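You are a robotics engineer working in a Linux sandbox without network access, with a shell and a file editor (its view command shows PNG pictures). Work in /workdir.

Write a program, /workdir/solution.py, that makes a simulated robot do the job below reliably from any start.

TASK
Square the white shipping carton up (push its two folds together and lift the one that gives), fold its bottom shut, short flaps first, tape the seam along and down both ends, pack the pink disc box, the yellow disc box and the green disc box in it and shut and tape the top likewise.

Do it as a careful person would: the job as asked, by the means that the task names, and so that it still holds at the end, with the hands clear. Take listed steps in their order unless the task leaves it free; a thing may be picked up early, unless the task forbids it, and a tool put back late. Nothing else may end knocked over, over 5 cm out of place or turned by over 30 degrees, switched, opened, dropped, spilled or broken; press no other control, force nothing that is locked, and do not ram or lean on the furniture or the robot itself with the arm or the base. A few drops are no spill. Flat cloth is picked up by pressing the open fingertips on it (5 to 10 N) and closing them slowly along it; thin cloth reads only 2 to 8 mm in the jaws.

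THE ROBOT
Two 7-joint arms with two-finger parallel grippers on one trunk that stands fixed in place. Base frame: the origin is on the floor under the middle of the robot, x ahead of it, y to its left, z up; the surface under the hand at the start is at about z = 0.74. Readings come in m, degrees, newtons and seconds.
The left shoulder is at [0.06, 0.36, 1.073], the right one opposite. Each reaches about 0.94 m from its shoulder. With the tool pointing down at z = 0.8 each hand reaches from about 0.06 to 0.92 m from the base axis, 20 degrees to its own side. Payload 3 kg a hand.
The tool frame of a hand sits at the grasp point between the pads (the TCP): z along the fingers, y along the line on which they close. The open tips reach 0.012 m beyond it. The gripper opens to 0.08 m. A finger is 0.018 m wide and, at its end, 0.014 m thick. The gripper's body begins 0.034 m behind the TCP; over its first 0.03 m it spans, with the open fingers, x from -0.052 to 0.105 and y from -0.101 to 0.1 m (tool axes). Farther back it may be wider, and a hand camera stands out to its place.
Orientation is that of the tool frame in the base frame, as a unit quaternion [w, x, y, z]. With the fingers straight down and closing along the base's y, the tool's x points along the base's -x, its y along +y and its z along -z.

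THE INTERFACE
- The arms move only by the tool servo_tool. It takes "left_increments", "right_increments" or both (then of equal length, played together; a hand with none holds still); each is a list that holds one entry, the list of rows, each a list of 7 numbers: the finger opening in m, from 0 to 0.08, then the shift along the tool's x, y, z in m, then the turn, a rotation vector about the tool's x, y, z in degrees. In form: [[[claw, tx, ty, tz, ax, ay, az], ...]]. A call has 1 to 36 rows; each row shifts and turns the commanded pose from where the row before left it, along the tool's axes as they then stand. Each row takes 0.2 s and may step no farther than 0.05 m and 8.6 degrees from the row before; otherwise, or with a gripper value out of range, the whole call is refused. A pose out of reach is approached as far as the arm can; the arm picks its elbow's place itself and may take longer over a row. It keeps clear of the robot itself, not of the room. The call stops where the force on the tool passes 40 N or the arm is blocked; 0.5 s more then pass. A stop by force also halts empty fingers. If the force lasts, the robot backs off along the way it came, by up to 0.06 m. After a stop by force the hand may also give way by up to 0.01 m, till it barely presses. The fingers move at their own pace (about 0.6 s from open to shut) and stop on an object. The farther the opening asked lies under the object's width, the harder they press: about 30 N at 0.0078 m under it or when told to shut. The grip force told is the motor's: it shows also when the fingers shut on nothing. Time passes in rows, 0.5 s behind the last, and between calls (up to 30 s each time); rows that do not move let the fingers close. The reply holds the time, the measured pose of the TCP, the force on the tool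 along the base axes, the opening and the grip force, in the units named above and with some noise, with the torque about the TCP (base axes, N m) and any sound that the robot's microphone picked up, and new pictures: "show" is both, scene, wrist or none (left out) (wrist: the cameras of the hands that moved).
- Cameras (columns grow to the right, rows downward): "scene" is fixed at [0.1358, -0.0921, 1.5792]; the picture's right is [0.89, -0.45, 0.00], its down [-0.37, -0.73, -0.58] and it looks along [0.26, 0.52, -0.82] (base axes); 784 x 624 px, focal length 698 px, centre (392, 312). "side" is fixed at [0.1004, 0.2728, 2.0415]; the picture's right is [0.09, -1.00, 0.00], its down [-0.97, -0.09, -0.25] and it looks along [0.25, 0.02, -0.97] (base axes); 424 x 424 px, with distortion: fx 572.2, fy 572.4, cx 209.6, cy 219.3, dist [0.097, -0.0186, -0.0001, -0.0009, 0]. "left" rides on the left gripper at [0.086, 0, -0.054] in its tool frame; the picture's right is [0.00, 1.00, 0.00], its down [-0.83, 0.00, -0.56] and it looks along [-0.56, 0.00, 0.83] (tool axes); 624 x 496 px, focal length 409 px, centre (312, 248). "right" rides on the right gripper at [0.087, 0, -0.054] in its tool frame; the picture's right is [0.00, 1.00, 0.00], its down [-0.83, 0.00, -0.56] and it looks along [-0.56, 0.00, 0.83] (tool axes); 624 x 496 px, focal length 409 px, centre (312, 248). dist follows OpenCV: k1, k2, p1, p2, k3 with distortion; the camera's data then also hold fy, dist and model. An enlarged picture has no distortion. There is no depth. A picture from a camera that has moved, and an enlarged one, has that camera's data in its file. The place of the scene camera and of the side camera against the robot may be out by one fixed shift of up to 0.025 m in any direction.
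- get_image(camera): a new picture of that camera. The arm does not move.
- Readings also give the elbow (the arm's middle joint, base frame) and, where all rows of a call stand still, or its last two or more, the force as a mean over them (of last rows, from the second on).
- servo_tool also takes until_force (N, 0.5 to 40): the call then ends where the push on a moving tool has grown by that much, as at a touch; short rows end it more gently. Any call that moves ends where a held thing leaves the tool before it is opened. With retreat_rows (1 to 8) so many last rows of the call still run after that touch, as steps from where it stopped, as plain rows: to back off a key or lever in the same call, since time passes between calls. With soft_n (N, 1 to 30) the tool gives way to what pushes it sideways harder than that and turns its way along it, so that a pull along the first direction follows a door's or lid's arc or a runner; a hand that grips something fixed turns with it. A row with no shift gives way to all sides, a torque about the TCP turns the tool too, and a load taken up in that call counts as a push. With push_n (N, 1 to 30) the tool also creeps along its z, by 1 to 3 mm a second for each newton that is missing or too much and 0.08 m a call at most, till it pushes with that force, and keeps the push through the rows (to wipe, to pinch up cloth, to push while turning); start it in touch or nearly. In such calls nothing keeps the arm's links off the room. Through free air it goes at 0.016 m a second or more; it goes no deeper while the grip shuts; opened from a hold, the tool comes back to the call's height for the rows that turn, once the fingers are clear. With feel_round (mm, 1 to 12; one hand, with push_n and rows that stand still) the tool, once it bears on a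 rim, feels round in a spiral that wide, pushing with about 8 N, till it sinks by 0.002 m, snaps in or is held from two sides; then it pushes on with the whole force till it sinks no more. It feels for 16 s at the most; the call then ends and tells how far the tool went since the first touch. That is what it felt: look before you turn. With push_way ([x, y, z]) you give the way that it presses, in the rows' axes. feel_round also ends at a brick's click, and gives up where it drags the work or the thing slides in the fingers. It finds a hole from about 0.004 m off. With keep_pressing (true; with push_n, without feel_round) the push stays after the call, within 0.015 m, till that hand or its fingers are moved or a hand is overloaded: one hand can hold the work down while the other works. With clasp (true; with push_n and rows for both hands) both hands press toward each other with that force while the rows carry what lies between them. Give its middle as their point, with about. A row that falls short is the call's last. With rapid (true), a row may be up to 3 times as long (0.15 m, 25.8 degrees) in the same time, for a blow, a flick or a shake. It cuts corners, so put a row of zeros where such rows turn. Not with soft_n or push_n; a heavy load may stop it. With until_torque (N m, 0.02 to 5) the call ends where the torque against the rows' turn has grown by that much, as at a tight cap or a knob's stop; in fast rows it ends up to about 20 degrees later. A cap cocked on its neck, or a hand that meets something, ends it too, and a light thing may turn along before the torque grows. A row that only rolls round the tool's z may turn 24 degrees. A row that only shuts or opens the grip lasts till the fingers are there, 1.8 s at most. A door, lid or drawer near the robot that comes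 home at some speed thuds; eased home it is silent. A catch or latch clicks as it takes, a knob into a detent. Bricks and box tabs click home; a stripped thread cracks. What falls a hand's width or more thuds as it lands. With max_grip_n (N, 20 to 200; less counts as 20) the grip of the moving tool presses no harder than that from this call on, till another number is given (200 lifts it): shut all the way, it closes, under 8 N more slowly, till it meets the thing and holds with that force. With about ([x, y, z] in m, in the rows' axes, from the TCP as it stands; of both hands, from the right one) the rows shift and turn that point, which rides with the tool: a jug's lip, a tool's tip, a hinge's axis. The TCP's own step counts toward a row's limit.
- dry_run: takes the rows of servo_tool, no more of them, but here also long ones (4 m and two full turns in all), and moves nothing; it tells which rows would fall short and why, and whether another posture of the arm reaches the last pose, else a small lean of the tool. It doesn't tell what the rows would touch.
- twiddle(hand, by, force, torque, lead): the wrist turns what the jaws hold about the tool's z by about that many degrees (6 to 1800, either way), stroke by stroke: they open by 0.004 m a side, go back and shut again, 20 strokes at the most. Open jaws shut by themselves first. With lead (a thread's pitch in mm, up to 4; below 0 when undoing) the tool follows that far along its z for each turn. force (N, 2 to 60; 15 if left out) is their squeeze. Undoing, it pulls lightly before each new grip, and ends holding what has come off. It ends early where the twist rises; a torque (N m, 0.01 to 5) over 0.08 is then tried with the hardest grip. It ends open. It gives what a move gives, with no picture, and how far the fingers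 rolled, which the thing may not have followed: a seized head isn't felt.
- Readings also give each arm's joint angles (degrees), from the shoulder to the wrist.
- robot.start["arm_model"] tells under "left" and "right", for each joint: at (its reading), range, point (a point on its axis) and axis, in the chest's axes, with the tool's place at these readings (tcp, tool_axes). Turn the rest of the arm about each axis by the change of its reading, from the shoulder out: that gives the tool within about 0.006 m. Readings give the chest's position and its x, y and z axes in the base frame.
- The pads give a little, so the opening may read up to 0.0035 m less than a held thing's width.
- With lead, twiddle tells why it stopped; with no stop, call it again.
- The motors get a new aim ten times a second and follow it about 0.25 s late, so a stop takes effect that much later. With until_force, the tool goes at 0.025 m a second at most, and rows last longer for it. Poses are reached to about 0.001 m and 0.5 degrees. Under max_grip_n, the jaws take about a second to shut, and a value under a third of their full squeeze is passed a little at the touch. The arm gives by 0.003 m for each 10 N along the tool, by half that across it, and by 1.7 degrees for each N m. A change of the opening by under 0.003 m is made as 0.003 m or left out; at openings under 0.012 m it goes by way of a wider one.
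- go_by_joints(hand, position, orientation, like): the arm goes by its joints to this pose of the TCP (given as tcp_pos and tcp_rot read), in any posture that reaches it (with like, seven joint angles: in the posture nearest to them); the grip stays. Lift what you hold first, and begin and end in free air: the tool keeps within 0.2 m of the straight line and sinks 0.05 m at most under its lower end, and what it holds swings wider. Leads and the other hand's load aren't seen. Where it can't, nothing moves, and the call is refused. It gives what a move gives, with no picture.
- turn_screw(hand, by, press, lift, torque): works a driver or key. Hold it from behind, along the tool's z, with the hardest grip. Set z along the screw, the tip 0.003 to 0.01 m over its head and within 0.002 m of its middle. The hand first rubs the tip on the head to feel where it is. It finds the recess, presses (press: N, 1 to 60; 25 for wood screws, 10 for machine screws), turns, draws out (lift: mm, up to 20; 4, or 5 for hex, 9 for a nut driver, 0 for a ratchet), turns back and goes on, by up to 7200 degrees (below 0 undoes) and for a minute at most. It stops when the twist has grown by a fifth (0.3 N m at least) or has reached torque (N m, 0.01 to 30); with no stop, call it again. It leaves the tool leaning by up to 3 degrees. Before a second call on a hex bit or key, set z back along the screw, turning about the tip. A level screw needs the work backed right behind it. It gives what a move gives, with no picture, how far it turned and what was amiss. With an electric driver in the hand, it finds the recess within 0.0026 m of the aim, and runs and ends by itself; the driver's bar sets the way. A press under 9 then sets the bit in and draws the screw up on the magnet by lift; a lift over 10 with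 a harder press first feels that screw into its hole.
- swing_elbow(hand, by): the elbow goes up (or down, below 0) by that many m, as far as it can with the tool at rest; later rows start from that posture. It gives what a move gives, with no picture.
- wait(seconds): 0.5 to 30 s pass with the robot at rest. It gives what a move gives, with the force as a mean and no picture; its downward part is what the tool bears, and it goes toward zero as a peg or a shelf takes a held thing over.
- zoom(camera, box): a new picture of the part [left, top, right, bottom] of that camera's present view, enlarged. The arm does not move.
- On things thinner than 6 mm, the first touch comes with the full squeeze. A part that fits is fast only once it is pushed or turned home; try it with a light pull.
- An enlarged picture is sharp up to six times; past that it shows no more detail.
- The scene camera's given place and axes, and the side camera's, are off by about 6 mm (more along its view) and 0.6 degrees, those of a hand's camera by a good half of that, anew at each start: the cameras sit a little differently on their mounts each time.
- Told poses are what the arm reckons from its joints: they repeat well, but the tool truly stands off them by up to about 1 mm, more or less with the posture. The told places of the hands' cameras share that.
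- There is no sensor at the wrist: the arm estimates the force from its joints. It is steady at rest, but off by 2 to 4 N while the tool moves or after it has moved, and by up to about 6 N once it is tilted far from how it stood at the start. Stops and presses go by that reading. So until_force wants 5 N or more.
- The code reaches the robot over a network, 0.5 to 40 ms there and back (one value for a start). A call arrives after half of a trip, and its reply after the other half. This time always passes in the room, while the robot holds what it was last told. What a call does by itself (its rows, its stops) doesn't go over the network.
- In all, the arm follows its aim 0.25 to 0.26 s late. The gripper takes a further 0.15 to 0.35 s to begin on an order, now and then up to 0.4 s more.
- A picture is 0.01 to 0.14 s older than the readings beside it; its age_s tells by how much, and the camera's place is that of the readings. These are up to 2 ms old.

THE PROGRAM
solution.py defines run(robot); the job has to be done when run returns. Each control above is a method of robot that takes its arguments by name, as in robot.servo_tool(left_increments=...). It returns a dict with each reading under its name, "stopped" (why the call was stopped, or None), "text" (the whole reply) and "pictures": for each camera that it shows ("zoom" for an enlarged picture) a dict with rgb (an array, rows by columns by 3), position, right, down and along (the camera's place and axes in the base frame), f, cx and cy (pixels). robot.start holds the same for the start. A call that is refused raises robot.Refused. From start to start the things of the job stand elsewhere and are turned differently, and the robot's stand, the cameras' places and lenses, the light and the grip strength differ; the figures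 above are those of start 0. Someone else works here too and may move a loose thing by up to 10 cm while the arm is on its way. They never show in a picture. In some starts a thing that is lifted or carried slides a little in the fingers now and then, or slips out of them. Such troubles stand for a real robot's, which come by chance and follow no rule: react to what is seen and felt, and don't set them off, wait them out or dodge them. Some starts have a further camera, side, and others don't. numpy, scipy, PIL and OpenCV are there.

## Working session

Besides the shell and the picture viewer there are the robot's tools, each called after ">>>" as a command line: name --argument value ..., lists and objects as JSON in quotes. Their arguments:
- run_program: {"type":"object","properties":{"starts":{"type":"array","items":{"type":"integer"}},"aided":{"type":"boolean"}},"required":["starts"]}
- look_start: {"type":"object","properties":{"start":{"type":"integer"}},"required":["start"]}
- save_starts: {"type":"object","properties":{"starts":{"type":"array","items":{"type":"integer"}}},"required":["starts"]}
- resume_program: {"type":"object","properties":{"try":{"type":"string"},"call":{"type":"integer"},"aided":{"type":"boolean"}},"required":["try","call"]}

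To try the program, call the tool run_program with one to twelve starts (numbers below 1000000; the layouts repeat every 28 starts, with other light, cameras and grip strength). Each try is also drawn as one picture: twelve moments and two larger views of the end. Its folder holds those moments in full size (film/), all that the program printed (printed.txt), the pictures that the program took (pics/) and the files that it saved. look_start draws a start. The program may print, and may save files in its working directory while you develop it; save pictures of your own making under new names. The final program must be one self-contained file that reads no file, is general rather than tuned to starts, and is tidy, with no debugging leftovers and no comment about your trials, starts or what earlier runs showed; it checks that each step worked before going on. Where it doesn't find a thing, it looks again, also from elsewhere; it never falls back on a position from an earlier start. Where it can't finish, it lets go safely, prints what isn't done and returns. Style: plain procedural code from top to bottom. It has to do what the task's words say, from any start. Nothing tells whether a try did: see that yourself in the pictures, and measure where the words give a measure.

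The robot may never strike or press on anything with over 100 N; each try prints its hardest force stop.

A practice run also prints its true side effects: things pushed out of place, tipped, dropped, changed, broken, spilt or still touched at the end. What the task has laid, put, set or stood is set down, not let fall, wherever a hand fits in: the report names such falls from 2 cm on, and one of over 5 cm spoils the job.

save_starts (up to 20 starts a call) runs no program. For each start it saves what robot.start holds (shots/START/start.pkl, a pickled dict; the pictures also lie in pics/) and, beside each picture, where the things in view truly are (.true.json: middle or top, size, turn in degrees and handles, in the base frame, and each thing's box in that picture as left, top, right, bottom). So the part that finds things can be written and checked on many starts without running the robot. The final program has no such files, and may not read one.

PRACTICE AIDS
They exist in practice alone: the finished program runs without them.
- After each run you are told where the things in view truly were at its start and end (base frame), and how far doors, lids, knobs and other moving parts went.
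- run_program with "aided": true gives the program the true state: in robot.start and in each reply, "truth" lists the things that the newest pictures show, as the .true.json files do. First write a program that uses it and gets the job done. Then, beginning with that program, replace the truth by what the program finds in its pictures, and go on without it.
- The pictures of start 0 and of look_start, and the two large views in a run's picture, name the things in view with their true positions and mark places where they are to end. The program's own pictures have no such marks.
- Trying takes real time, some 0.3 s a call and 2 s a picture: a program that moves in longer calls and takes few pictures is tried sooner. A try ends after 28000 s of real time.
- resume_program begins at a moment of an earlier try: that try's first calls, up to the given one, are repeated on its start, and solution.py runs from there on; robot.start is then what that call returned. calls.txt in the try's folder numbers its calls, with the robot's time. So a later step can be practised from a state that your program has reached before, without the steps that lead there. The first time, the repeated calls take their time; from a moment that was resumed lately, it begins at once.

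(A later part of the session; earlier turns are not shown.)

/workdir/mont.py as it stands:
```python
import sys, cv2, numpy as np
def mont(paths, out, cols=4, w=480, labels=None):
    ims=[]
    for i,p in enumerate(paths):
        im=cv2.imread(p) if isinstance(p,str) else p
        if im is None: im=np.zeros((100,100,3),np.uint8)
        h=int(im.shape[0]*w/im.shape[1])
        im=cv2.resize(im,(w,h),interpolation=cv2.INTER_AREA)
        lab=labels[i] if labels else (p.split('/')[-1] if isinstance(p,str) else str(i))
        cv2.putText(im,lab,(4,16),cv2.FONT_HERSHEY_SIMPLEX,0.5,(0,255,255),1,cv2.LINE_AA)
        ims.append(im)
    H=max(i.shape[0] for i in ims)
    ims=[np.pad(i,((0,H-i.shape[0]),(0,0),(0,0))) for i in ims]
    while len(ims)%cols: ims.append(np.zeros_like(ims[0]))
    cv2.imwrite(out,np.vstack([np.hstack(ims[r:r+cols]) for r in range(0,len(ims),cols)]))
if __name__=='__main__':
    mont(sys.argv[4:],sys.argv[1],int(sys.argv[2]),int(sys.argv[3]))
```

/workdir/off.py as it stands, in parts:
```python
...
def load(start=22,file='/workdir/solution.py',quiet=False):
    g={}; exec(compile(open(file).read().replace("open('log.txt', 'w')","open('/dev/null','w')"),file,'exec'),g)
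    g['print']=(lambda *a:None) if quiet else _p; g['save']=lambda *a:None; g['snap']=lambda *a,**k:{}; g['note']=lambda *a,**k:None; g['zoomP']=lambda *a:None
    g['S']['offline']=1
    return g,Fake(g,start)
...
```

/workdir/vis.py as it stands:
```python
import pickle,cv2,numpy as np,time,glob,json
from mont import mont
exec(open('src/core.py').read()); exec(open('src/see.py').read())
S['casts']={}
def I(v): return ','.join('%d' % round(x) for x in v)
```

>>> run_program --starts '[0,1,2,3,4,5,6,7,8,9,10,11]' --aided true

```text
start 0: the program ran to its end; ended at 5 s after 6 calls; force stops 0; side effects: none; picture: runs/053_start0/film.png
truly, at the start (base frame, m): white shipping carton middle [0.442, 0.258, 0.741], turned -80.0 degrees; disc box middle [0.413, 0.495, 0.778], turned -157.0 degrees; white shipping carton inside top [0.398, 0.251, 0.813], turned -80.0 degrees; disc box middle [0.524, 0.452, 0.778], turned 118.0 degrees; disc box middle [0.592, 0.554, 0.778], turned 82.0 degrees; white shipping carton back wall middle [0.466, 0.12, 0.75], turned to 178.0 degrees (shut 90.0, open 0.0); white shipping carton back top flap middle [0.55, 0.135, 0.75], turned to 0.0 degrees (shut 90.0, open 0.0); red tape gun middle [0.47, -0.081, 0.769], turned -4.0 degrees; white shipping carton back bottom flap middle [0.382, 0.106, 0.75], turned to 0.0 degrees (shut 90.0, open 0.0); leaflet middle [0.724, 0.256, 0.873], turned -87.0 degrees; white shipping carton front top flap middle [0.526, 0.273, 0.741], turned to 0.0 degrees (shut 90.0, open 0.0); white shipping carton left wall middle [0.437, 0.288, 0.747], turned to 2.0 degrees (shut 90.0, open 0.0); white shipping carton left top flap middle [0.517, 0.302, 0.747], turned to 0.0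 degrees (shut 90.0, open 0.0); white shipping carton front bottom flap middle [0.358, 0.244, 0.741], turned to 0.0 degrees (shut 90.0, open 0.0); white shipping carton left bottom flap middle [0.356, 0.274, 0.747], turned to 0.0 degrees (shut 90.0, open 0.0)
truly, at the end (base frame, m): white shipping carton middle [0.442, 0.258, 0.741], turned -80.0 degrees; disc box middle [0.413, 0.495, 0.778], turned -157.0 degrees; white shipping carton inside top [0.398, 0.251, 0.813], turned -80.0 degrees; disc box middle [0.524, 0.452, 0.778], turned 118.0 degrees; disc box middle [0.592, 0.554, 0.778], turned 82.0 degrees
truly, parts that move: white shipping carton back wall turns from 90 (shut) to 0 (open) degrees: 178 at the start, 178 to 178 on the way, 178 at the end; white shipping carton back top flap turns from 90 (shut) to 0 (open) degrees: 0 at the start, 0 to 0 on the way, 0 at the end; white shipping carton back bottom flap turns from 90 (shut) to 0 (open) degrees: 0 at the start, 0 to 0 on the way, 0 at the end; white shipping carton front top flap turns from 90 (shut) to 0 (open) degrees: 0 at the start, 0 to 0 on the way, 0 at the end; white shipping carton left wall turns from 90 (shut) to 0 (open) degrees: 2 at the start, 2 to 2 on the way, 2 at the end; white shipping carton left top flap turns from 90 (shut) to 0 (open) degrees: 0 at the start, 0 to 0 on the way, 0 at the end; white shipping carton front bottom flap turns from 90 (shut) to 0 (open) degrees: 0 at the start, 0 to 0 on the way, 0 at the end; white shipping carton left bottom flap turns from 90 (shut) to 0 (open) degrees: 0 at the start, 0 to 0 on the way, 0 at the end

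start 1: the program ran to its end; ended at 5 s after 6 calls; force stops 0; side effects: none; picture: runs/053_start1/film.png
truly, at the start (base frame, m): white shipping carton middle [0.634, 0.234, 0.741], turned -99.0 degrees; disc box middle [0.47, 0.375, 0.778], turned 111.0 degrees; white shipping carton inside top [0.59, 0.241, 0.813], turned -99.0 degrees; disc box middle [0.609, 0.514, 0.778], turned -98.0 degrees; disc box middle [0.548, 0.405, 0.778], turned 112.0 degrees; white shipping carton back bottom flap middle [0.528, 0.109, 0.75], turned to 0.0 degrees (shut 90.0, open 0.0); white shipping carton right bottom flap middle [0.527, 0.078, 0.744], turned to -0.0 degrees (shut 90.0, open 0.0); white shipping carton back wall middle [0.613, 0.096, 0.75], turned to 178.0 degrees (shut 90.0, open 0.0); white shipping carton back top flap middle [0.697, 0.083, 0.75], turned to 0.0 degrees (shut 90.0, open 0.0); white shipping carton front bottom flap middle [0.549, 0.247, 0.741], turned to 0.0 degrees (shut 90.0, open 0.0); white shipping carton left bottom flap middle [0.557, 0.276, 0.747], turned to 0.0 degrees (shut 90.0, open 0.0); white shipping carton left wall middle [0.638, 0.264, 0.747], turned to 2.0 degrees (shut 90.0, open 0.0); white shipping carton front top flap middle [0.718, 0.221, 0.741], turned to 0.0 degrees (shut 90.0, open 0.0); white shipping carton left top flap middle [0.719, 0.252, 0.747], turned to 0.0 degrees (shut 90.0, open 0.0); red tape gun middle [0.688, -0.159, 0.769], turned -5.0 degrees
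truly, at the end (base frame, m): white shipping carton middle [0.634, 0.234, 0.741], turned -99.0 degrees; disc box middle [0.47, 0.375, 0.778], turned 111.0 degrees; white shipping carton inside top [0.59, 0.241, 0.813], turned -99.0 degrees; disc box middle [0.609, 0.514, 0.778], turned -98.0 degrees; disc box middle [0.548, 0.405, 0.778], turned 112.0 degrees
truly, parts that move: white shipping carton back bottom flap turns from 90 (shut) to 0 (open) degrees: 0 at the start, 0 to 0 on the way, 0 at the end; white shipping carton right bottom flap turns from 90 (shut) to 0 (open) degrees: -0 at the start, -0 to -0 on the way, -0 at the end; white shipping carton back wall turns from 90 (shut) to 0 (open) degrees: 178 at the start, 178 to 178 on the way, 178 at the end; white shipping carton back top flap turns from 90 (shut) to 0 (open) degrees: 0 at the start, 0 to 0 on the way, 0 at the end; white shipping carton front bottom flap turns from 90 (shut) to 0 (open) degrees: 0 at the start, 0 to 0 on the way, 0 at the end; white shipping carton left bottom flap turns from 90 (shut) to 0 (open) degrees: 0 at the start, 0 to 0 on the way, 0 at the end; white shipping carton left wall turns from 90 (shut) to 0 (open) degrees: 2 at the start, 2 to 2 on the way, 2 at the end; white shipping carton front top flap turns from 90 (shut) to 0 (open) degrees: 0 at the start, 0 to 0 on the way, 0 at the end

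start 2: the program ran to its end; ended at 5 s after 6 calls; force stops 0; side effects: none; picture: runs/053_start2/film.png
truly, at the start (base frame, m): white shipping carton middle [0.553, 0.167, 0.741], turned -88.0 degrees; disc box middle [0.604, 0.334, 0.778], turned 118.0 degrees; white shipping carton inside top [0.508, 0.165, 0.813], turned -88.0 degrees; disc box middle [0.476, 0.361, 0.778], turned 31.0 degrees; disc box middle [0.737, 0.425, 0.778], turned 119.0 degrees; white shipping carton back wall middle [0.558, 0.027, 0.75], turned to 178.0 degrees (shut 90.0, open 0.0); white shipping carton right wall middle [0.559, -0.003, 0.744], turned to 2.0 degrees (shut 90.0, open 0.0); white shipping carton right top flap middle [0.641, 0.0, 0.744], turned to -0.0 degrees (shut 90.0, open 0.0); white shipping carton back top flap middle [0.643, 0.03, 0.75], turned to 0.0 degrees (shut 90.0, open 0.0); red tape gun middle [0.659, -0.159, 0.769], turned 31.0 degrees; white shipping carton right bottom flap middle [0.477, -0.006, 0.744], turned to -0.0 degrees (shut 90.0, open 0.0); white shipping carton back bottom flap middle [0.473, 0.024, 0.75], turned to 0.0 degrees (shut 90.0, open 0.0); white shipping carton front top flap middle [0.638, 0.17, 0.741], turned to 0.0 degrees (shut 90.0, open 0.0); white shipping carton left bottom flap middle [0.47, 0.194, 0.747], turned to 0.0 degrees (shut 90.0, open 0.0); white shipping carton left wall middle [0.552, 0.197, 0.747], turned to 2.0 degrees (shut 90.0, open 0.0); white shipping carton front bottom flap middle [0.468, 0.164, 0.741], turned to 0.0 degrees (shut 90.0, open 0.0)
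truly, at the end (base frame, m): white shipping carton middle [0.553, 0.167, 0.741], turned -88.0 degrees; disc box middle [0.604, 0.334, 0.778], turned 118.0 degrees; white shipping carton inside top [0.508, 0.165, 0.813], turned -88.0 degrees; disc box middle [0.476, 0.361, 0.778], turned 31.0 degrees; disc box middle [0.737, 0.425, 0.778], turned 119.0 degrees
truly, parts that move: white shipping carton back wall turns from 90 (shut) to 0 (open) degrees: 178 at the start, 178 to 178 on the way, 178 at the end; white shipping carton right wall turns from 90 (shut) to 0 (open) degrees: 2 at the start, 2 to 2 on the way, 2 at the end; white shipping carton right top flap turns from 90 (shut) to 0 (open) degrees: -0 at the start, -0 to -0 on the way, -0 at the end; white shipping carton back top flap turns from 90 (shut) to 0 (open) degrees: 0 at the start, 0 to 0 on the way, 0 at the end; white shipping carton right bottom flap turns from 90 (shut) to 0 (open) degrees: -0 at the start, -0 to -0 on the way, -0 at the end; white shipping carton back bottom flap turns from 90 (shut) to 0 (open) degrees: 0 at the start, 0 to 0 on the way, 0 at the end; white shipping carton front top flap turns from 90 (shut) to 0 (open) degrees: 0 at the start, 0 to 0 on the way, 0 at the end; white shipping carton left bottom flap turns from 90 (shut) to 0 (open) degrees: 0 at the start, 0 to 0 on the way, 0 at the end

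start 3: the program ran to its end; ended at 6 s after 7 calls; force stops 0; side effects: none; picture: runs/053_start3/film.png
truly, at the start (base frame, m): white shipping carton middle [0.543, 0.175, 0.741], turned -128.0 degrees; disc box middle [0.402, 0.461, 0.778], turned 150.0 degrees; white shipping carton inside top [0.508, 0.202, 0.813], turned -128.0 degrees; disc box middle [0.524, 0.417, 0.778], turned -158.0 degrees; disc box middle [0.633, 0.428, 0.778], turned 103.0 degrees; white shipping carton back wall middle [0.458, 0.064, 0.75], turned to 178.0 degrees (shut 90.0, open 0.0); white shipping carton back top flap middle [0.526, 0.012, 0.75], turned to 0.0 degrees (shut 90.0, open 0.0); white shipping carton right top flap middle [0.505, -0.01, 0.744], turned to -0.0 degrees (shut 90.0, open 0.0); white shipping carton back bottom flap middle [0.39, 0.116, 0.75], turned to 0.0 degrees (shut 90.0, open 0.0); white shipping carton right bottom flap middle [0.374, 0.09, 0.744], turned to -0.0 degrees (shut 90.0, open 0.0); white shipping carton front top flap middle [0.611, 0.123, 0.741], turned to 0.0 degrees (shut 90.0, open 0.0); white shipping carton left wall middle [0.561, 0.199, 0.747], turned to 2.0 degrees (shut 90.0, open 0.0); white shipping carton left top flap middle [0.627, 0.149, 0.747], turned to 0.0 degrees (shut 90.0, open 0.0); white shipping carton front bottom flap middle [0.475, 0.227, 0.741], turned to 0.0 degrees (shut 90.0, open 0.0); white shipping carton left bottom flap middle [0.496, 0.249, 0.747], turned to 0.0 degrees (shut 90.0, open 0.0); red tape gun middle [0.52, -0.198, 0.769], turned 3.0 degrees
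truly, at the end (base frame, m): disc box middle [0.402, 0.461, 0.778], turned 150.0 degrees; white shipping carton inside top [0.508, 0.202, 0.813], turned -128.0 degrees; disc box middle [0.524, 0.417, 0.778], turned -158.0 degrees; disc box middle [0.633, 0.428, 0.778], turned 103.0 degrees
truly, parts that move: white shipping carton back wall turns from 90 (shut) to 0 (open) degrees: 178 at the start, 178 to 178 on the way, 178 at the end; white shipping carton back top flap turns from 90 (shut) to 0 (open) degrees: 0 at the start, 0 to 0 on the way, 0 at the end; white shipping carton right top flap turns from 90 (shut) to 0 (open) degrees: -0 at the start, -0 to -0 on the way, -0 at the end; white shipping carton back bottom flap turns from 90 (shut) to 0 (open) degrees: 0 at the start, 0 to 0 on the way, 0 at the end; white shipping carton right bottom flap turns from 90 (shut) to 0 (open) degrees: -0 at the start, -0 to -0 on the way, -0 at the end; white shipping carton front top flap turns from 90 (shut) to 0 (open) degrees: 0 at the start, 0 to 0 on the way, 0 at the end; white shipping carton left wall turns from 90 (shut) to 0 (open) degrees: 2 at the start, 2 to 2 on the way, 2 at the end; white shipping carton left top flap turns from 90 (shut) to 0 (open) degrees: 0 at the start, 0 to 0 on the way, 0 at the end

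start 4: the program ran to its end; ended at 5 s after 6 calls; force stops 0; side effects: none; picture: runs/053_start4/film.png
truly, at the start (base frame, m): white shipping carton middle [0.632, 0.17, 0.741], turned -165.0 degrees; disc box middle [0.506, 0.516, 0.778], turned 111.0 degrees; white shipping carton inside top [0.62, 0.213, 0.813], turned -165.0 degrees; disc box middle [0.417, 0.399, 0.778], turned -114.0 degrees; disc box middle [0.689, 0.491, 0.778], turned 152.0 degrees; white shipping carton back top flap middle [0.519, 0.051, 0.75], turned to 0.0 degrees (shut 90.0, open 0.0); white shipping carton back wall middle [0.497, 0.134, 0.75], turned to 178.0 degrees (shut 90.0, open 0.0); white shipping carton front top flap middle [0.654, 0.087, 0.741], turned to 0.0 degrees (shut 90.0, open 0.0); white shipping carton left top flap middle [0.682, 0.098, 0.747], turned to 0.0 degrees (shut 90.0, open 0.0); white shipping carton left wall middle [0.661, 0.178, 0.747], turned to 2.0 degrees (shut 90.0, open 0.0); white shipping carton back bottom flap middle [0.475, 0.216, 0.75], turned to 0.0 degrees (shut 90.0, open 0.0); white shipping carton front bottom flap middle [0.61, 0.252, 0.741], turned to 0.0 degrees (shut 90.0, open 0.0); white shipping carton left bottom flap middle [0.64, 0.257, 0.747], turned to 0.0 degrees (shut 90.0, open 0.0); white shipping carton right bottom flap middle [0.447, 0.205, 0.744], turned to -0.0 degrees (shut 90.0, open 0.0); red tape gun middle [0.589, -0.136, 0.769], turned 10.0 degrees; leaflet middle [0.909, 0.17, 0.873], turned -90.0 degrees
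truly, at the end (base frame, m): white shipping carton middle [0.632, 0.17, 0.741], turned -165.0 degrees; disc box middle [0.506, 0.516, 0.778], turned 111.0 degrees; white shipping carton inside top [0.62, 0.213, 0.813], turned -165.0 degrees; disc box middle [0.417, 0.399, 0.778], turned -114.0 degrees; disc box middle [0.689, 0.491, 0.778], turned 152.0 degrees
truly, parts that move: white shipping carton back top flap turns from 90 (shut) to 0 (open) degrees: 0 at the start, 0 to 0 on the way, 0 at the end; white shipping carton back wall turns from 90 (shut) to 0 (open) degrees: 178 at the start, 178 to 178 on the way, 178 at the end; white shipping carton front top flap turns from 90 (shut) to 0 (open) degrees: 0 at the start, 0 to 0 on the way, 0 at the end; white shipping carton left top flap turns from 90 (shut) to 0 (open) degrees: 0 at the start, 0 to 0 on the way, 0 at the end; white shipping carton left wall turns from 90 (shut) to 0 (open) degrees: 2 at the start, 2 to 2 on the way, 2 at the end; white shipping carton back bottom flap turns from 90 (shut) to 0 (open) degrees: 0 at the start, 0 to 0 on the way, 0 at the end; white shipping carton front bottom flap turns from 90 (shut) to 0 (open) degrees: 0 at the start, 0 to 0 on the way, 0 at the end; white shipping carton left bottom flap turns from 90 (shut) to 0 (open) degrees: 0 at the start, 0 to 0 on the way, 0 at the end

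start 5: the program ran to its end; ended at 5 s after 6 calls; force stops 0; side effects: none; picture: runs/053_start5/film.png
truly, at the start (base frame, m): white shipping carton middle [0.45, 0.295, 0.741], turned -58.0 degrees; disc box middle [0.44, 0.49, 0.778], turned -171.0 degrees; white shipping carton inside top [0.412, 0.272, 0.813], turned -58.0 degrees; disc box middle [0.562, 0.467, 0.778], turned -57.0 degrees; disc box middle [0.529, 0.583, 0.778], turned -122.0 degrees; white shipping carton back bottom flap middle [0.452, 0.131, 0.75], turned to 0.0 degrees (shut 90.0, open 0.0); white shipping carton right bottom flap middle [0.47, 0.107, 0.744], turned to -0.0 degrees (shut 90.0, open 0.0); white shipping carton left top flap middle [0.504, 0.364, 0.747], turned to 0.0 degrees (shut 90.0, open 0.0); white shipping carton back wall middle [0.524, 0.176, 0.75], turned to 178.0 degrees (shut 90.0, open 0.0); white shipping carton right wall middle [0.54, 0.151, 0.744], turned to 2.0 degrees (shut 90.0, open 0.0); white shipping carton left wall middle [0.434, 0.321, 0.747], turned to 2.0 degrees (shut 90.0, open 0.0); white shipping carton front top flap middle [0.523, 0.34, 0.741], turned to 0.0 degrees (shut 90.0, open 0.0); white shipping carton right top flap middle [0.61, 0.194, 0.744], turned to -0.0 degrees (shut 90.0, open 0.0); white shipping carton back top flap middle [0.597, 0.221, 0.75], turned to 0.0 degrees (shut 90.0, open 0.0); white shipping carton left bottom flap middle [0.365, 0.277, 0.747], turned to 0.0 degrees (shut 90.0, open 0.0); red tape gun middle [0.615, -0.109, 0.769], turned 6.0 degrees
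truly, at the end (base frame, m): white shipping carton middle [0.45, 0.295, 0.741], turned -58.0 degrees; disc box middle [0.44, 0.49, 0.778], turned -171.0 degrees; white shipping carton inside top [0.412, 0.272, 0.813], turned -58.0 degrees; disc box middle [0.562, 0.467, 0.778], turned -57.0 degrees; disc box middle [0.529, 0.583, 0.778], turned -122.0 degrees
truly, parts that move: white shipping carton back bottom flap turns from 90 (shut) to 0 (open) degrees: 0 at the start, 0 to 0 on the way, 0 at the end; white shipping carton right bottom flap turns from 90 (shut) to 0 (open) degrees: -0 at the start, -0 to -0 on the way, -0 at the end; white shipping carton left top flap turns from 90 (shut) to 0 (open) degrees: 0 at the start, 0 to 0 on the way, 0 at the end; white shipping carton back wall turns from 90 (shut) to 0 (open) degrees: 178 at the start, 178 to 178 on the way, 178 at the end; white shipping carton right wall turns from 90 (shut) to 0 (open) degrees: 2 at the start, 2 to 2 on the way, 2 at the end; white shipping carton left wall turns from 90 (shut) to 0 (open) degrees: 2 at the start, 2 to 2 on the way, 2 at the end; white shipping carton front top flap turns from 90 (shut) to 0 (open) degrees: 0 at the start, 0 to 0 on the way, 0 at the end; white shipping carton right top flap turns from 90 (shut) to 0 (open) degrees: -0 at the start, -0 to -0 on the way, -0 at the end

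start 6: the program ran to its end; ended at 5 s after 6 calls; force stops 0; side effects: none; picture: runs/053_start6/film.png
truly, at the start (base frame, m): white shipping carton middle [0.515, 0.251, 0.741], turned -8.0 degrees; disc box middle [0.685, 0.446, 0.778], turned -130.0 degrees; white shipping carton inside top [0.509, 0.206, 0.813], turned -8.0 degrees; disc box middle [0.575, 0.428, 0.778], turned -130.0 degrees; disc box middle [0.475, 0.501, 0.778], turned -166.0 degrees; white shipping carton left top flap middle [0.497, 0.336, 0.747], turned to 0.0 degrees (shut 90.0, open 0.0); white shipping carton left wall middle [0.485, 0.255, 0.747], turned to 2.0 degrees (shut 90.0, open 0.0); white shipping carton front top flap middle [0.527, 0.335, 0.742], turned to 0.0 degrees (shut 90.0, open 0.0); white shipping carton left bottom flap middle [0.473, 0.174, 0.747], turned to 0.0 degrees (shut 90.0, open 0.0); white shipping carton front bottom flap middle [0.503, 0.166, 0.741], turned to 0.0 degrees (shut 90.0, open 0.0); red tape gun middle [0.626, -0.115, 0.769], turned 23.0 degrees; white shipping carton back bottom flap middle [0.641, 0.146, 0.75], turned to 0.0 degrees (shut 90.0, open 0.0); white shipping carton right bottom flap middle [0.671, 0.145, 0.744], turned to -0.0 degrees (shut 90.0, open 0.0); white shipping carton back wall middle [0.653, 0.231, 0.75], turned to 178.0 degrees (shut 90.0, open 0.0); white shipping carton right wall middle [0.683, 0.226, 0.744], turned to 2.0 degrees (shut 90.0, open 0.0); white shipping carton back top flap middle [0.666, 0.315, 0.75], turned to 0.0 degrees (shut 90.0, open 0.0)
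truly, at the end (base frame, m): white shipping carton middle [0.515, 0.251, 0.741], turned -8.0 degrees; disc box middle [0.685, 0.446, 0.778], turned -130.0 degrees; white shipping carton inside top [0.509, 0.206, 0.813], turned -8.0 degrees; disc box middle [0.575, 0.428, 0.778], turned -130.0 degrees; disc box middle [0.475, 0.501, 0.778], turned -166.0 degrees
truly, parts that move: white shipping carton left top flap turns from 90 (shut) to 0 (open) degrees: 0 at the start, 0 to 0 on the way, 0 at the end; white shipping carton left wall turns from 90 (shut) to 0 (open) degrees: 2 at the start, 2 to 2 on the way, 2 at the end; white shipping carton front top flap turns from 90 (shut) to 0 (open) degrees: 0 at the start, 0 to 0 on the way, 0 at the end; white shipping carton left bottom flap turns from 90 (shut) to 0 (open) degrees: 0 at the start, 0 to 0 on the way, 0 at the end; white shipping carton front bottom flap turns from 90 (shut) to 0 (open) degrees: 0 at the start, 0 to 0 on the way, 0 at the end; white shipping carton back bottom flap turns from 90 (shut) to 0 (open) degrees: 0 at the start, 0 to 0 on the way, 0 at the end; white shipping carton right bottom flap turns from 90 (shut) to 0 (open) degrees: -0 at the start, -0 to -0 on the way, -0 at the end; white shipping carton back wall turns from 90 (shut) to 0 (open) degrees: 178 at the start, 178 to 178 on the way, 178 at the end

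start 7: the program ran to its end; ended at 6 s after 7 calls; force stops 0; side effects: none; picture: runs/053_start7/film.png
truly, at the start (base frame, m): white shipping carton middle [0.517, 0.202, 0.741], turned -111.0 degrees; disc box middle [0.455, 0.417, 0.778], turned -142.0 degrees; white shipping carton inside top [0.475, 0.218, 0.813], turned -111.0 degrees; disc box middle [0.604, 0.479, 0.778], turned 47.0 degrees; disc box middle [0.446, 0.505, 0.778], turned 14.0 degrees; white shipping carton back top flap middle [0.546, 0.041, 0.75], turned to 0.0 degrees (shut 90.0, open 0.0); white shipping carton back wall middle [0.466, 0.072, 0.75], turned to 178.0 degrees (shut 90.0, open 0.0); white shipping carton front top flap middle [0.596, 0.171, 0.741], turned to 0.0 degrees (shut 90.0, open 0.0); white shipping carton left top flap middle [0.604, 0.201, 0.747], turned to 0.0 degrees (shut 90.0, open 0.0); white shipping carton right top flap middle [0.532, 0.014, 0.744], turned to -0.0 degrees (shut 90.0, open 0.0); white shipping carton left wall middle [0.527, 0.23, 0.747], turned to 2.0 degrees (shut 90.0, open 0.0); white shipping carton right wall middle [0.455, 0.043, 0.744], turned to 2.0 degrees (shut 90.0, open 0.0); white shipping carton back bottom flap middle [0.386, 0.102, 0.75], turned to 0.0 degrees (shut 90.0, open 0.0); white shipping carton front bottom flap middle [0.437, 0.233, 0.741], turned to 0.0 degrees (shut 90.0, open 0.0); white shipping carton left bottom flap middle [0.451, 0.26, 0.747], turned to 0.0 degrees (shut 90.0, open 0.0); white shipping carton right bottom flap middle [0.379, 0.073, 0.744], turned to -0.0 degrees (shut 90.0, open 0.0)
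truly, at the end (base frame, m): disc box middle [0.455, 0.417, 0.778], turned -142.0 degrees; white shipping carton inside top [0.475, 0.218, 0.813], turned -111.0 degrees; disc box middle [0.604, 0.479, 0.778], turned 47.0 degrees; disc box middle [0.446, 0.505, 0.778], turned 14.0 degrees
truly, parts that move: white shipping carton back top flap turns from 90 (shut) to 0 (open) degrees: 0 at the start, 0 to 0 on the way, 0 at the end; white shipping carton back wall turns from 90 (shut) to 0 (open) degrees: 178 at the start, 178 to 178 on the way, 178 at the end; white shipping carton front top flap turns from 90 (shut) to 0 (open) degrees: 0 at the start, 0 to 0 on the way, 0 at the end; white shipping carton left top flap turns from 90 (shut) to 0 (open) degrees: 0 at the start, 0 to 0 on the way, 0 at the end; white shipping carton right top flap turns from 90 (shut) to 0 (open) degrees: -0 at the start, -0 to -0 on the way, -0 at the end; white shipping carton left wall turns from 90 (shut) to 0 (open) degrees: 2 at the start, 2 to 2 on the way, 2 at the end; white shipping carton right wall turns from 90 (shut) to 0 (open) degrees: 2 at the start, 2 to 2 on the way, 2 at the end; white shipping carton back bottom flap turns from 90 (shut) to 0 (open) degrees: 0 at the start, 0 to 0 on the way, 0 at the end

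start 8: the program ran to its end; ended at 5 s after 6 calls; force stops 0; side effects: none; picture: runs/053_start8/film.png
truly, at the start (base frame, m): white shipping carton middle [0.673, -0.295, 0.741], turned -132.0 degrees; disc box middle [0.757, -0.081, 0.778], turned 158.0 degrees; white shipping carton inside top [0.64, -0.265, 0.813], turned -132.0 degrees; disc box middle [0.874, -0.2, 0.778], turned 93.0 degrees; disc box middle [0.912, -0.094, 0.778], turned -53.0 degrees; white shipping carton back bottom flap middle [0.516, -0.342, 0.75], turned to 0.0 degrees (shut 90.0, open 0.0); white shipping carton back wall middle [0.58, -0.399, 0.75], turned to 178.0 degrees (shut 90.0, open 0.0); white shipping carton back top flap middle [0.643, -0.456, 0.75], turned to 0.0 degrees (shut 90.0, open 0.0); white shipping carton front bottom flap middle [0.61, -0.238, 0.741], turned to 0.0 degrees (shut 90.0, open 0.0); white shipping carton left bottom flap middle [0.633, -0.218, 0.747], turned to 0.0 degrees (shut 90.0, open 0.0); white shipping carton left wall middle [0.694, -0.273, 0.747], turned to 2.0 degrees (shut 90.0, open 0.0); red tape gun middle [0.492, -0.641, 0.769], turned -49.0 degrees; white shipping carton front top flap middle [0.737, -0.353, 0.741], turned to 0.0 degrees (shut 90.0, open 0.0); white shipping carton left top flap middle [0.754, -0.328, 0.747], turned to 0.0 degrees (shut 90.0, open 0.0)
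truly, at the end (base frame, m): white shipping carton middle [0.673, -0.295, 0.741], turned -132.0 degrees; disc box middle [0.757, -0.081, 0.778], turned 158.0 degrees; white shipping carton inside top [0.64, -0.265, 0.813], turned -132.0 degrees; disc box middle [0.874, -0.2, 0.778], turned 93.0 degrees; disc box middle [0.912, -0.094, 0.778], turned -53.0 degrees
truly, parts that move: white shipping carton back bottom flap turns from 90 (shut) to 0 (open) degrees: 0 at the start, 0 to 0 on the way, 0 at the end; white shipping carton back wall turns from 90 (shut) to 0 (open) degrees: 178 at the start, 178 to 178 on the way, 178 at the end; white shipping carton back top flap turns from 90 (shut) to 0 (open) degrees: 0 at the start, 0 to 0 on the way, 0 at the end; white shipping carton front bottom flap turns from 90 (shut) to 0 (open) degrees: 0 at the start, 0 to 0 on the way, 0 at the end; white shipping carton left bottom flap turns from 90 (shut) to 0 (open) degrees: 0 at the start, 0 to 0 on the way, 0 at the end; white shipping carton left wall turns from 90 (shut) to 0 (open) degrees: 2 at the start, 2 to 2 on the way, 2 at the end; white shipping carton front top flap turns from 90 (shut) to 0 (open) degrees: 0 at the start, 0 to 0 on the way, 0 at the end; white shipping carton left top flap turns from 90 (shut) to 0 (open) degrees: 0 at the start, 0 to 0 on the way, 0 at the end

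start 9: the program ran to its end; ended at 5 s after 6 calls; force stops 0; side effects: none; picture: runs/053_start9/film.png
truly, at the start (base frame, m): disc box middle [0.486, 0.357, 0.778], turned 166.0 degrees; white shipping carton inside top [0.646, 0.228, 0.813], turned -149.0 degrees; disc box middle [0.608, 0.516, 0.778], turned -154.0 degrees; disc box middle [0.692, 0.419, 0.778], turned 119.0 degrees; white shipping carton right wall middle [0.524, 0.101, 0.744], turned to 2.0 degrees (shut 90.0, open 0.0); white shipping carton right bottom flap middle [0.481, 0.171, 0.744], turned to -0.0 degrees (shut 90.0, open 0.0); white shipping carton back wall middle [0.549, 0.117, 0.75], turned to 178.0 degrees (shut 90.0, open 0.0); white shipping carton right top flap middle [0.566, 0.031, 0.744], turned to -0.0 degrees (shut 90.0, open 0.0); white shipping carton back bottom flap middle [0.505, 0.19, 0.75], turned to 0.0 degrees (shut 90.0, open 0.0); white shipping carton back top flap middle [0.594, 0.044, 0.75], turned to 0.0 degrees (shut 90.0, open 0.0); white shipping carton front bottom flap middle [0.624, 0.263, 0.741], turned to 0.0 degrees (shut 90.0, open 0.0); red tape gun middle [0.611, -0.092, 0.769], turned 2.0 degrees; white shipping carton left bottom flap middle [0.652, 0.275, 0.747], turned to 0.0 degrees (shut 90.0, open 0.0); white shipping carton front top flap middle [0.713, 0.117, 0.741], turned to 0.0 degrees (shut 90.0, open 0.0); white shipping carton left wall middle [0.694, 0.205, 0.747], turned to 2.0 degrees (shut 90.0, open 0.0)
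truly, at the end (base frame, m): disc box middle [0.486, 0.357, 0.778], turned 166.0 degrees; white shipping carton inside top [0.646, 0.228, 0.813], turned -149.0 degrees; disc box middle [0.608, 0.516, 0.778], turned -154.0 degrees; disc box middle [0.692, 0.419, 0.778], turned 119.0 degrees
truly, parts that move: white shipping carton right wall turns from 90 (shut) to 0 (open) degrees: 2 at the start, 2 to 2 on the way, 2 at the end; white shipping carton right bottom flap turns from 90 (shut) to 0 (open) degrees: -0 at the start, -0 to -0 on the way, -0 at the end; white shipping carton back wall turns from 90 (shut) to 0 (open) degrees: 178 at the start, 178 to 178 on the way, 178 at the end; white shipping carton right top flap turns from 90 (shut) to 0 (open) degrees: -0 at the start, -0 to -0 on the way, -0 at the end; white shipping carton back bottom flap turns from 90 (shut) to 0 (open) degrees: 0 at the start, 0 to 0 on the way, 0 at the end; white shipping carton back top flap turns from 90 (shut) to 0 (open) degrees: 0 at the start, 0 to 0 on the way, 0 at the end; white shipping carton front bottom flap turns from 90 (shut) to 0 (open) degrees: 0 at the start, 0 to 0 on the way, 0 at the end; white shipping carton left bottom flap turns from 90 (shut) to 0 (open) degrees: 0 at the start, 0 to 0 on the way, 0 at the end

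start 10: the program ran to its end; ended at 5 s after 6 calls; force stops 0; side effects: none; picture: runs/053_start10/film.png
truly, at the start (base frame, m): white shipping carton middle [0.729, 0.163, 0.741], turned -108.0 degrees; disc box middle [0.528, 0.449, 0.778], turned -24.0 degrees; white shipping carton inside top [0.686, 0.176, 0.813], turned -108.0 degrees; disc box middle [0.52, 0.247, 0.778], turned -56.0 degrees; disc box middle [0.635, 0.448, 0.778], turned -62.0 degrees; white shipping carton right bottom flap middle [0.599, 0.026, 0.744], turned to -0.0 degrees (shut 90.0, open 0.0); white shipping carton back bottom flap middle [0.605, 0.055, 0.75], turned to 0.0 degrees (shut 90.0, open 0.0); red tape gun middle [0.616, -0.162, 0.769], turned 17.0 degrees; white shipping carton left bottom flap middle [0.659, 0.216, 0.747], turned to 0.0 degrees (shut 90.0, open 0.0); white shipping carton right wall middle [0.677, 0.001, 0.744], turned to 2.0 degrees (shut 90.0, open 0.0); white shipping carton back wall middle [0.686, 0.03, 0.75], turned to 178.0 degrees (shut 90.0, open 0.0); white shipping carton front bottom flap middle [0.647, 0.189, 0.741], turned to 0.0 degrees (shut 90.0, open 0.0)
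truly, at the end (base frame, m): disc box middle [0.528, 0.449, 0.778], turned -24.0 degrees; white shipping carton inside top [0.686, 0.176, 0.813], turned -108.0 degrees; disc box middle [0.52, 0.247, 0.778], turned -56.0 degrees; disc box middle [0.635, 0.448, 0.778], turned -62.0 degrees
truly, parts that move: white shipping carton right bottom flap turns from 90 (shut) to 0 (open) degrees: -0 at the start, -0 to -0 on the way, -0 at the end; white shipping carton back bottom flap turns from 90 (shut) to 0 (open) degrees: 0 at the start, 0 to 0 on the way, 0 at the end; white shipping carton left bottom flap turns from 90 (shut) to 0 (open) degrees: 0 at the start, 0 to 0 on the way, 0 at the end; white shipping carton right wall turns from 90 (shut) to 0 (open) degrees: 2 at the start, 2 to 2 on the way, 2 at the end; white shipping carton back wall turns from 90 (shut) to 0 (open) degrees: 178 at the start, 178 to 178 on the way, 178 at the end; white shipping carton front bottom flap turns from 90 (shut) to 0 (open) degrees: 0 at the start, 0 to 0 on the way, 0 at the end

start 11: the program ran to its end; ended at 6 s after 7 calls; force stops 0; side effects: none; picture: runs/053_start11/film.png
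truly, at the start (base frame, m): white shipping carton middle [0.627, 0.196, 0.741], turned -129.0 degrees; disc box middle [0.403, 0.439, 0.778], turned 133.0 degrees; white shipping carton inside top [0.593, 0.224, 0.813], turned -129.0 degrees; disc box middle [0.47, 0.312, 0.778], turned 47.0 degrees; disc box middle [0.679, 0.365, 0.778], turned 43.0 degrees; white shipping carton left bottom flap middle [0.582, 0.271, 0.747], turned to 0.0 degrees (shut 90.0, open 0.0); white shipping carton front bottom flap middle [0.561, 0.249, 0.741], turned to 0.0 degrees (shut 90.0, open 0.0); red tape gun middle [0.523, -0.144, 0.769], turned 17.0 degrees; white shipping carton right wall middle [0.521, 0.063, 0.744], turned to 2.0 degrees (shut 90.0, open 0.0); white shipping carton back wall middle [0.54, 0.087, 0.75], turned to 178.0 degrees (shut 90.0, open 0.0); white shipping carton right top flap middle [0.586, 0.012, 0.744], turned to -0.0 degrees (shut 90.0, open 0.0); white shipping carton back top flap middle [0.607, 0.033, 0.75], turned to 0.0 degrees (shut 90.0, open 0.0); white shipping carton right bottom flap middle [0.457, 0.114, 0.744], turned to -0.0 degrees (shut 90.0, open 0.0); white shipping carton back bottom flap middle [0.473, 0.14, 0.75], turned to 0.0 degrees (shut 90.0, open 0.0); white shipping carton left wall middle [0.646, 0.22, 0.747], turned to 2.0 degrees (shut 90.0, open 0.0); white shipping carton front top flap middle [0.694, 0.143, 0.741], turned to 0.0 degrees (shut 90.0, open 0.0)
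truly, at the end (base frame, m): disc box middle [0.403, 0.439, 0.778], turned 133.0 degrees; white shipping carton inside top [0.593, 0.224, 0.813], turned -129.0 degrees; disc box middle [0.47, 0.312, 0.778], turned 47.0 degrees; disc box middle [0.679, 0.365, 0.778], turned 43.0 degrees
truly, parts that move: white shipping carton left bottom flap turns from 90 (shut) to 0 (open) degrees: 0 at the start, 0 to 0 on the way, 0 at the end; white shipping carton front bottom flap turns from 90 (shut) to 0 (open) degrees: 0 at the start, 0 to 0 on the way, 0 at the end; white shipping carton right wall turns from 90 (shut) to 0 (open) degrees: 2 at the start, 2 to 2 on the way, 2 at the end; white shipping carton back wall turns from 90 (shut) to 0 (open) degrees: 178 at the start, 178 to 178 on the way, 178 at the end; white shipping carton right top flap turns from 90 (shut) to 0 (open) degrees: -0 at the start, -0 to -0 on the way, -0 at the end; white shipping carton back top flap turns from 90 (shut) to 0 (open) degrees: 0 at the start, 0 to 0 on the way, 0 at the end; white shipping carton right bottom flap turns from 90 (shut) to 0 (open) degrees: -0 at the start, -0 to -0 on the way, -0 at the end; white shipping carton back bottom flap turns from 90 (shut) to 0 (open) degrees: 0 at the start, 0 to 0 on the way, 0 at the end
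```

```bash
cd /workdir; cat > t3.py <<'E'
from vis import *
ims=[];lab=[]
for s in (0,4,8,10):
    pics,T=pickle.load(open('runs/053_start%d/g01_survey.pkl'%s,'rb'))
    for c in ('left','right','scene'):
        im=pics[c]['rgb'][:,:,::-1]; ims.append((im[::-1,::-1] if c!='scene' else im).copy()); lab.append('%d %s'%(s,c))
mont(ims,'v/a.png',3,520,lab)
E
python3 t3.py
```

```text
(no output)
```

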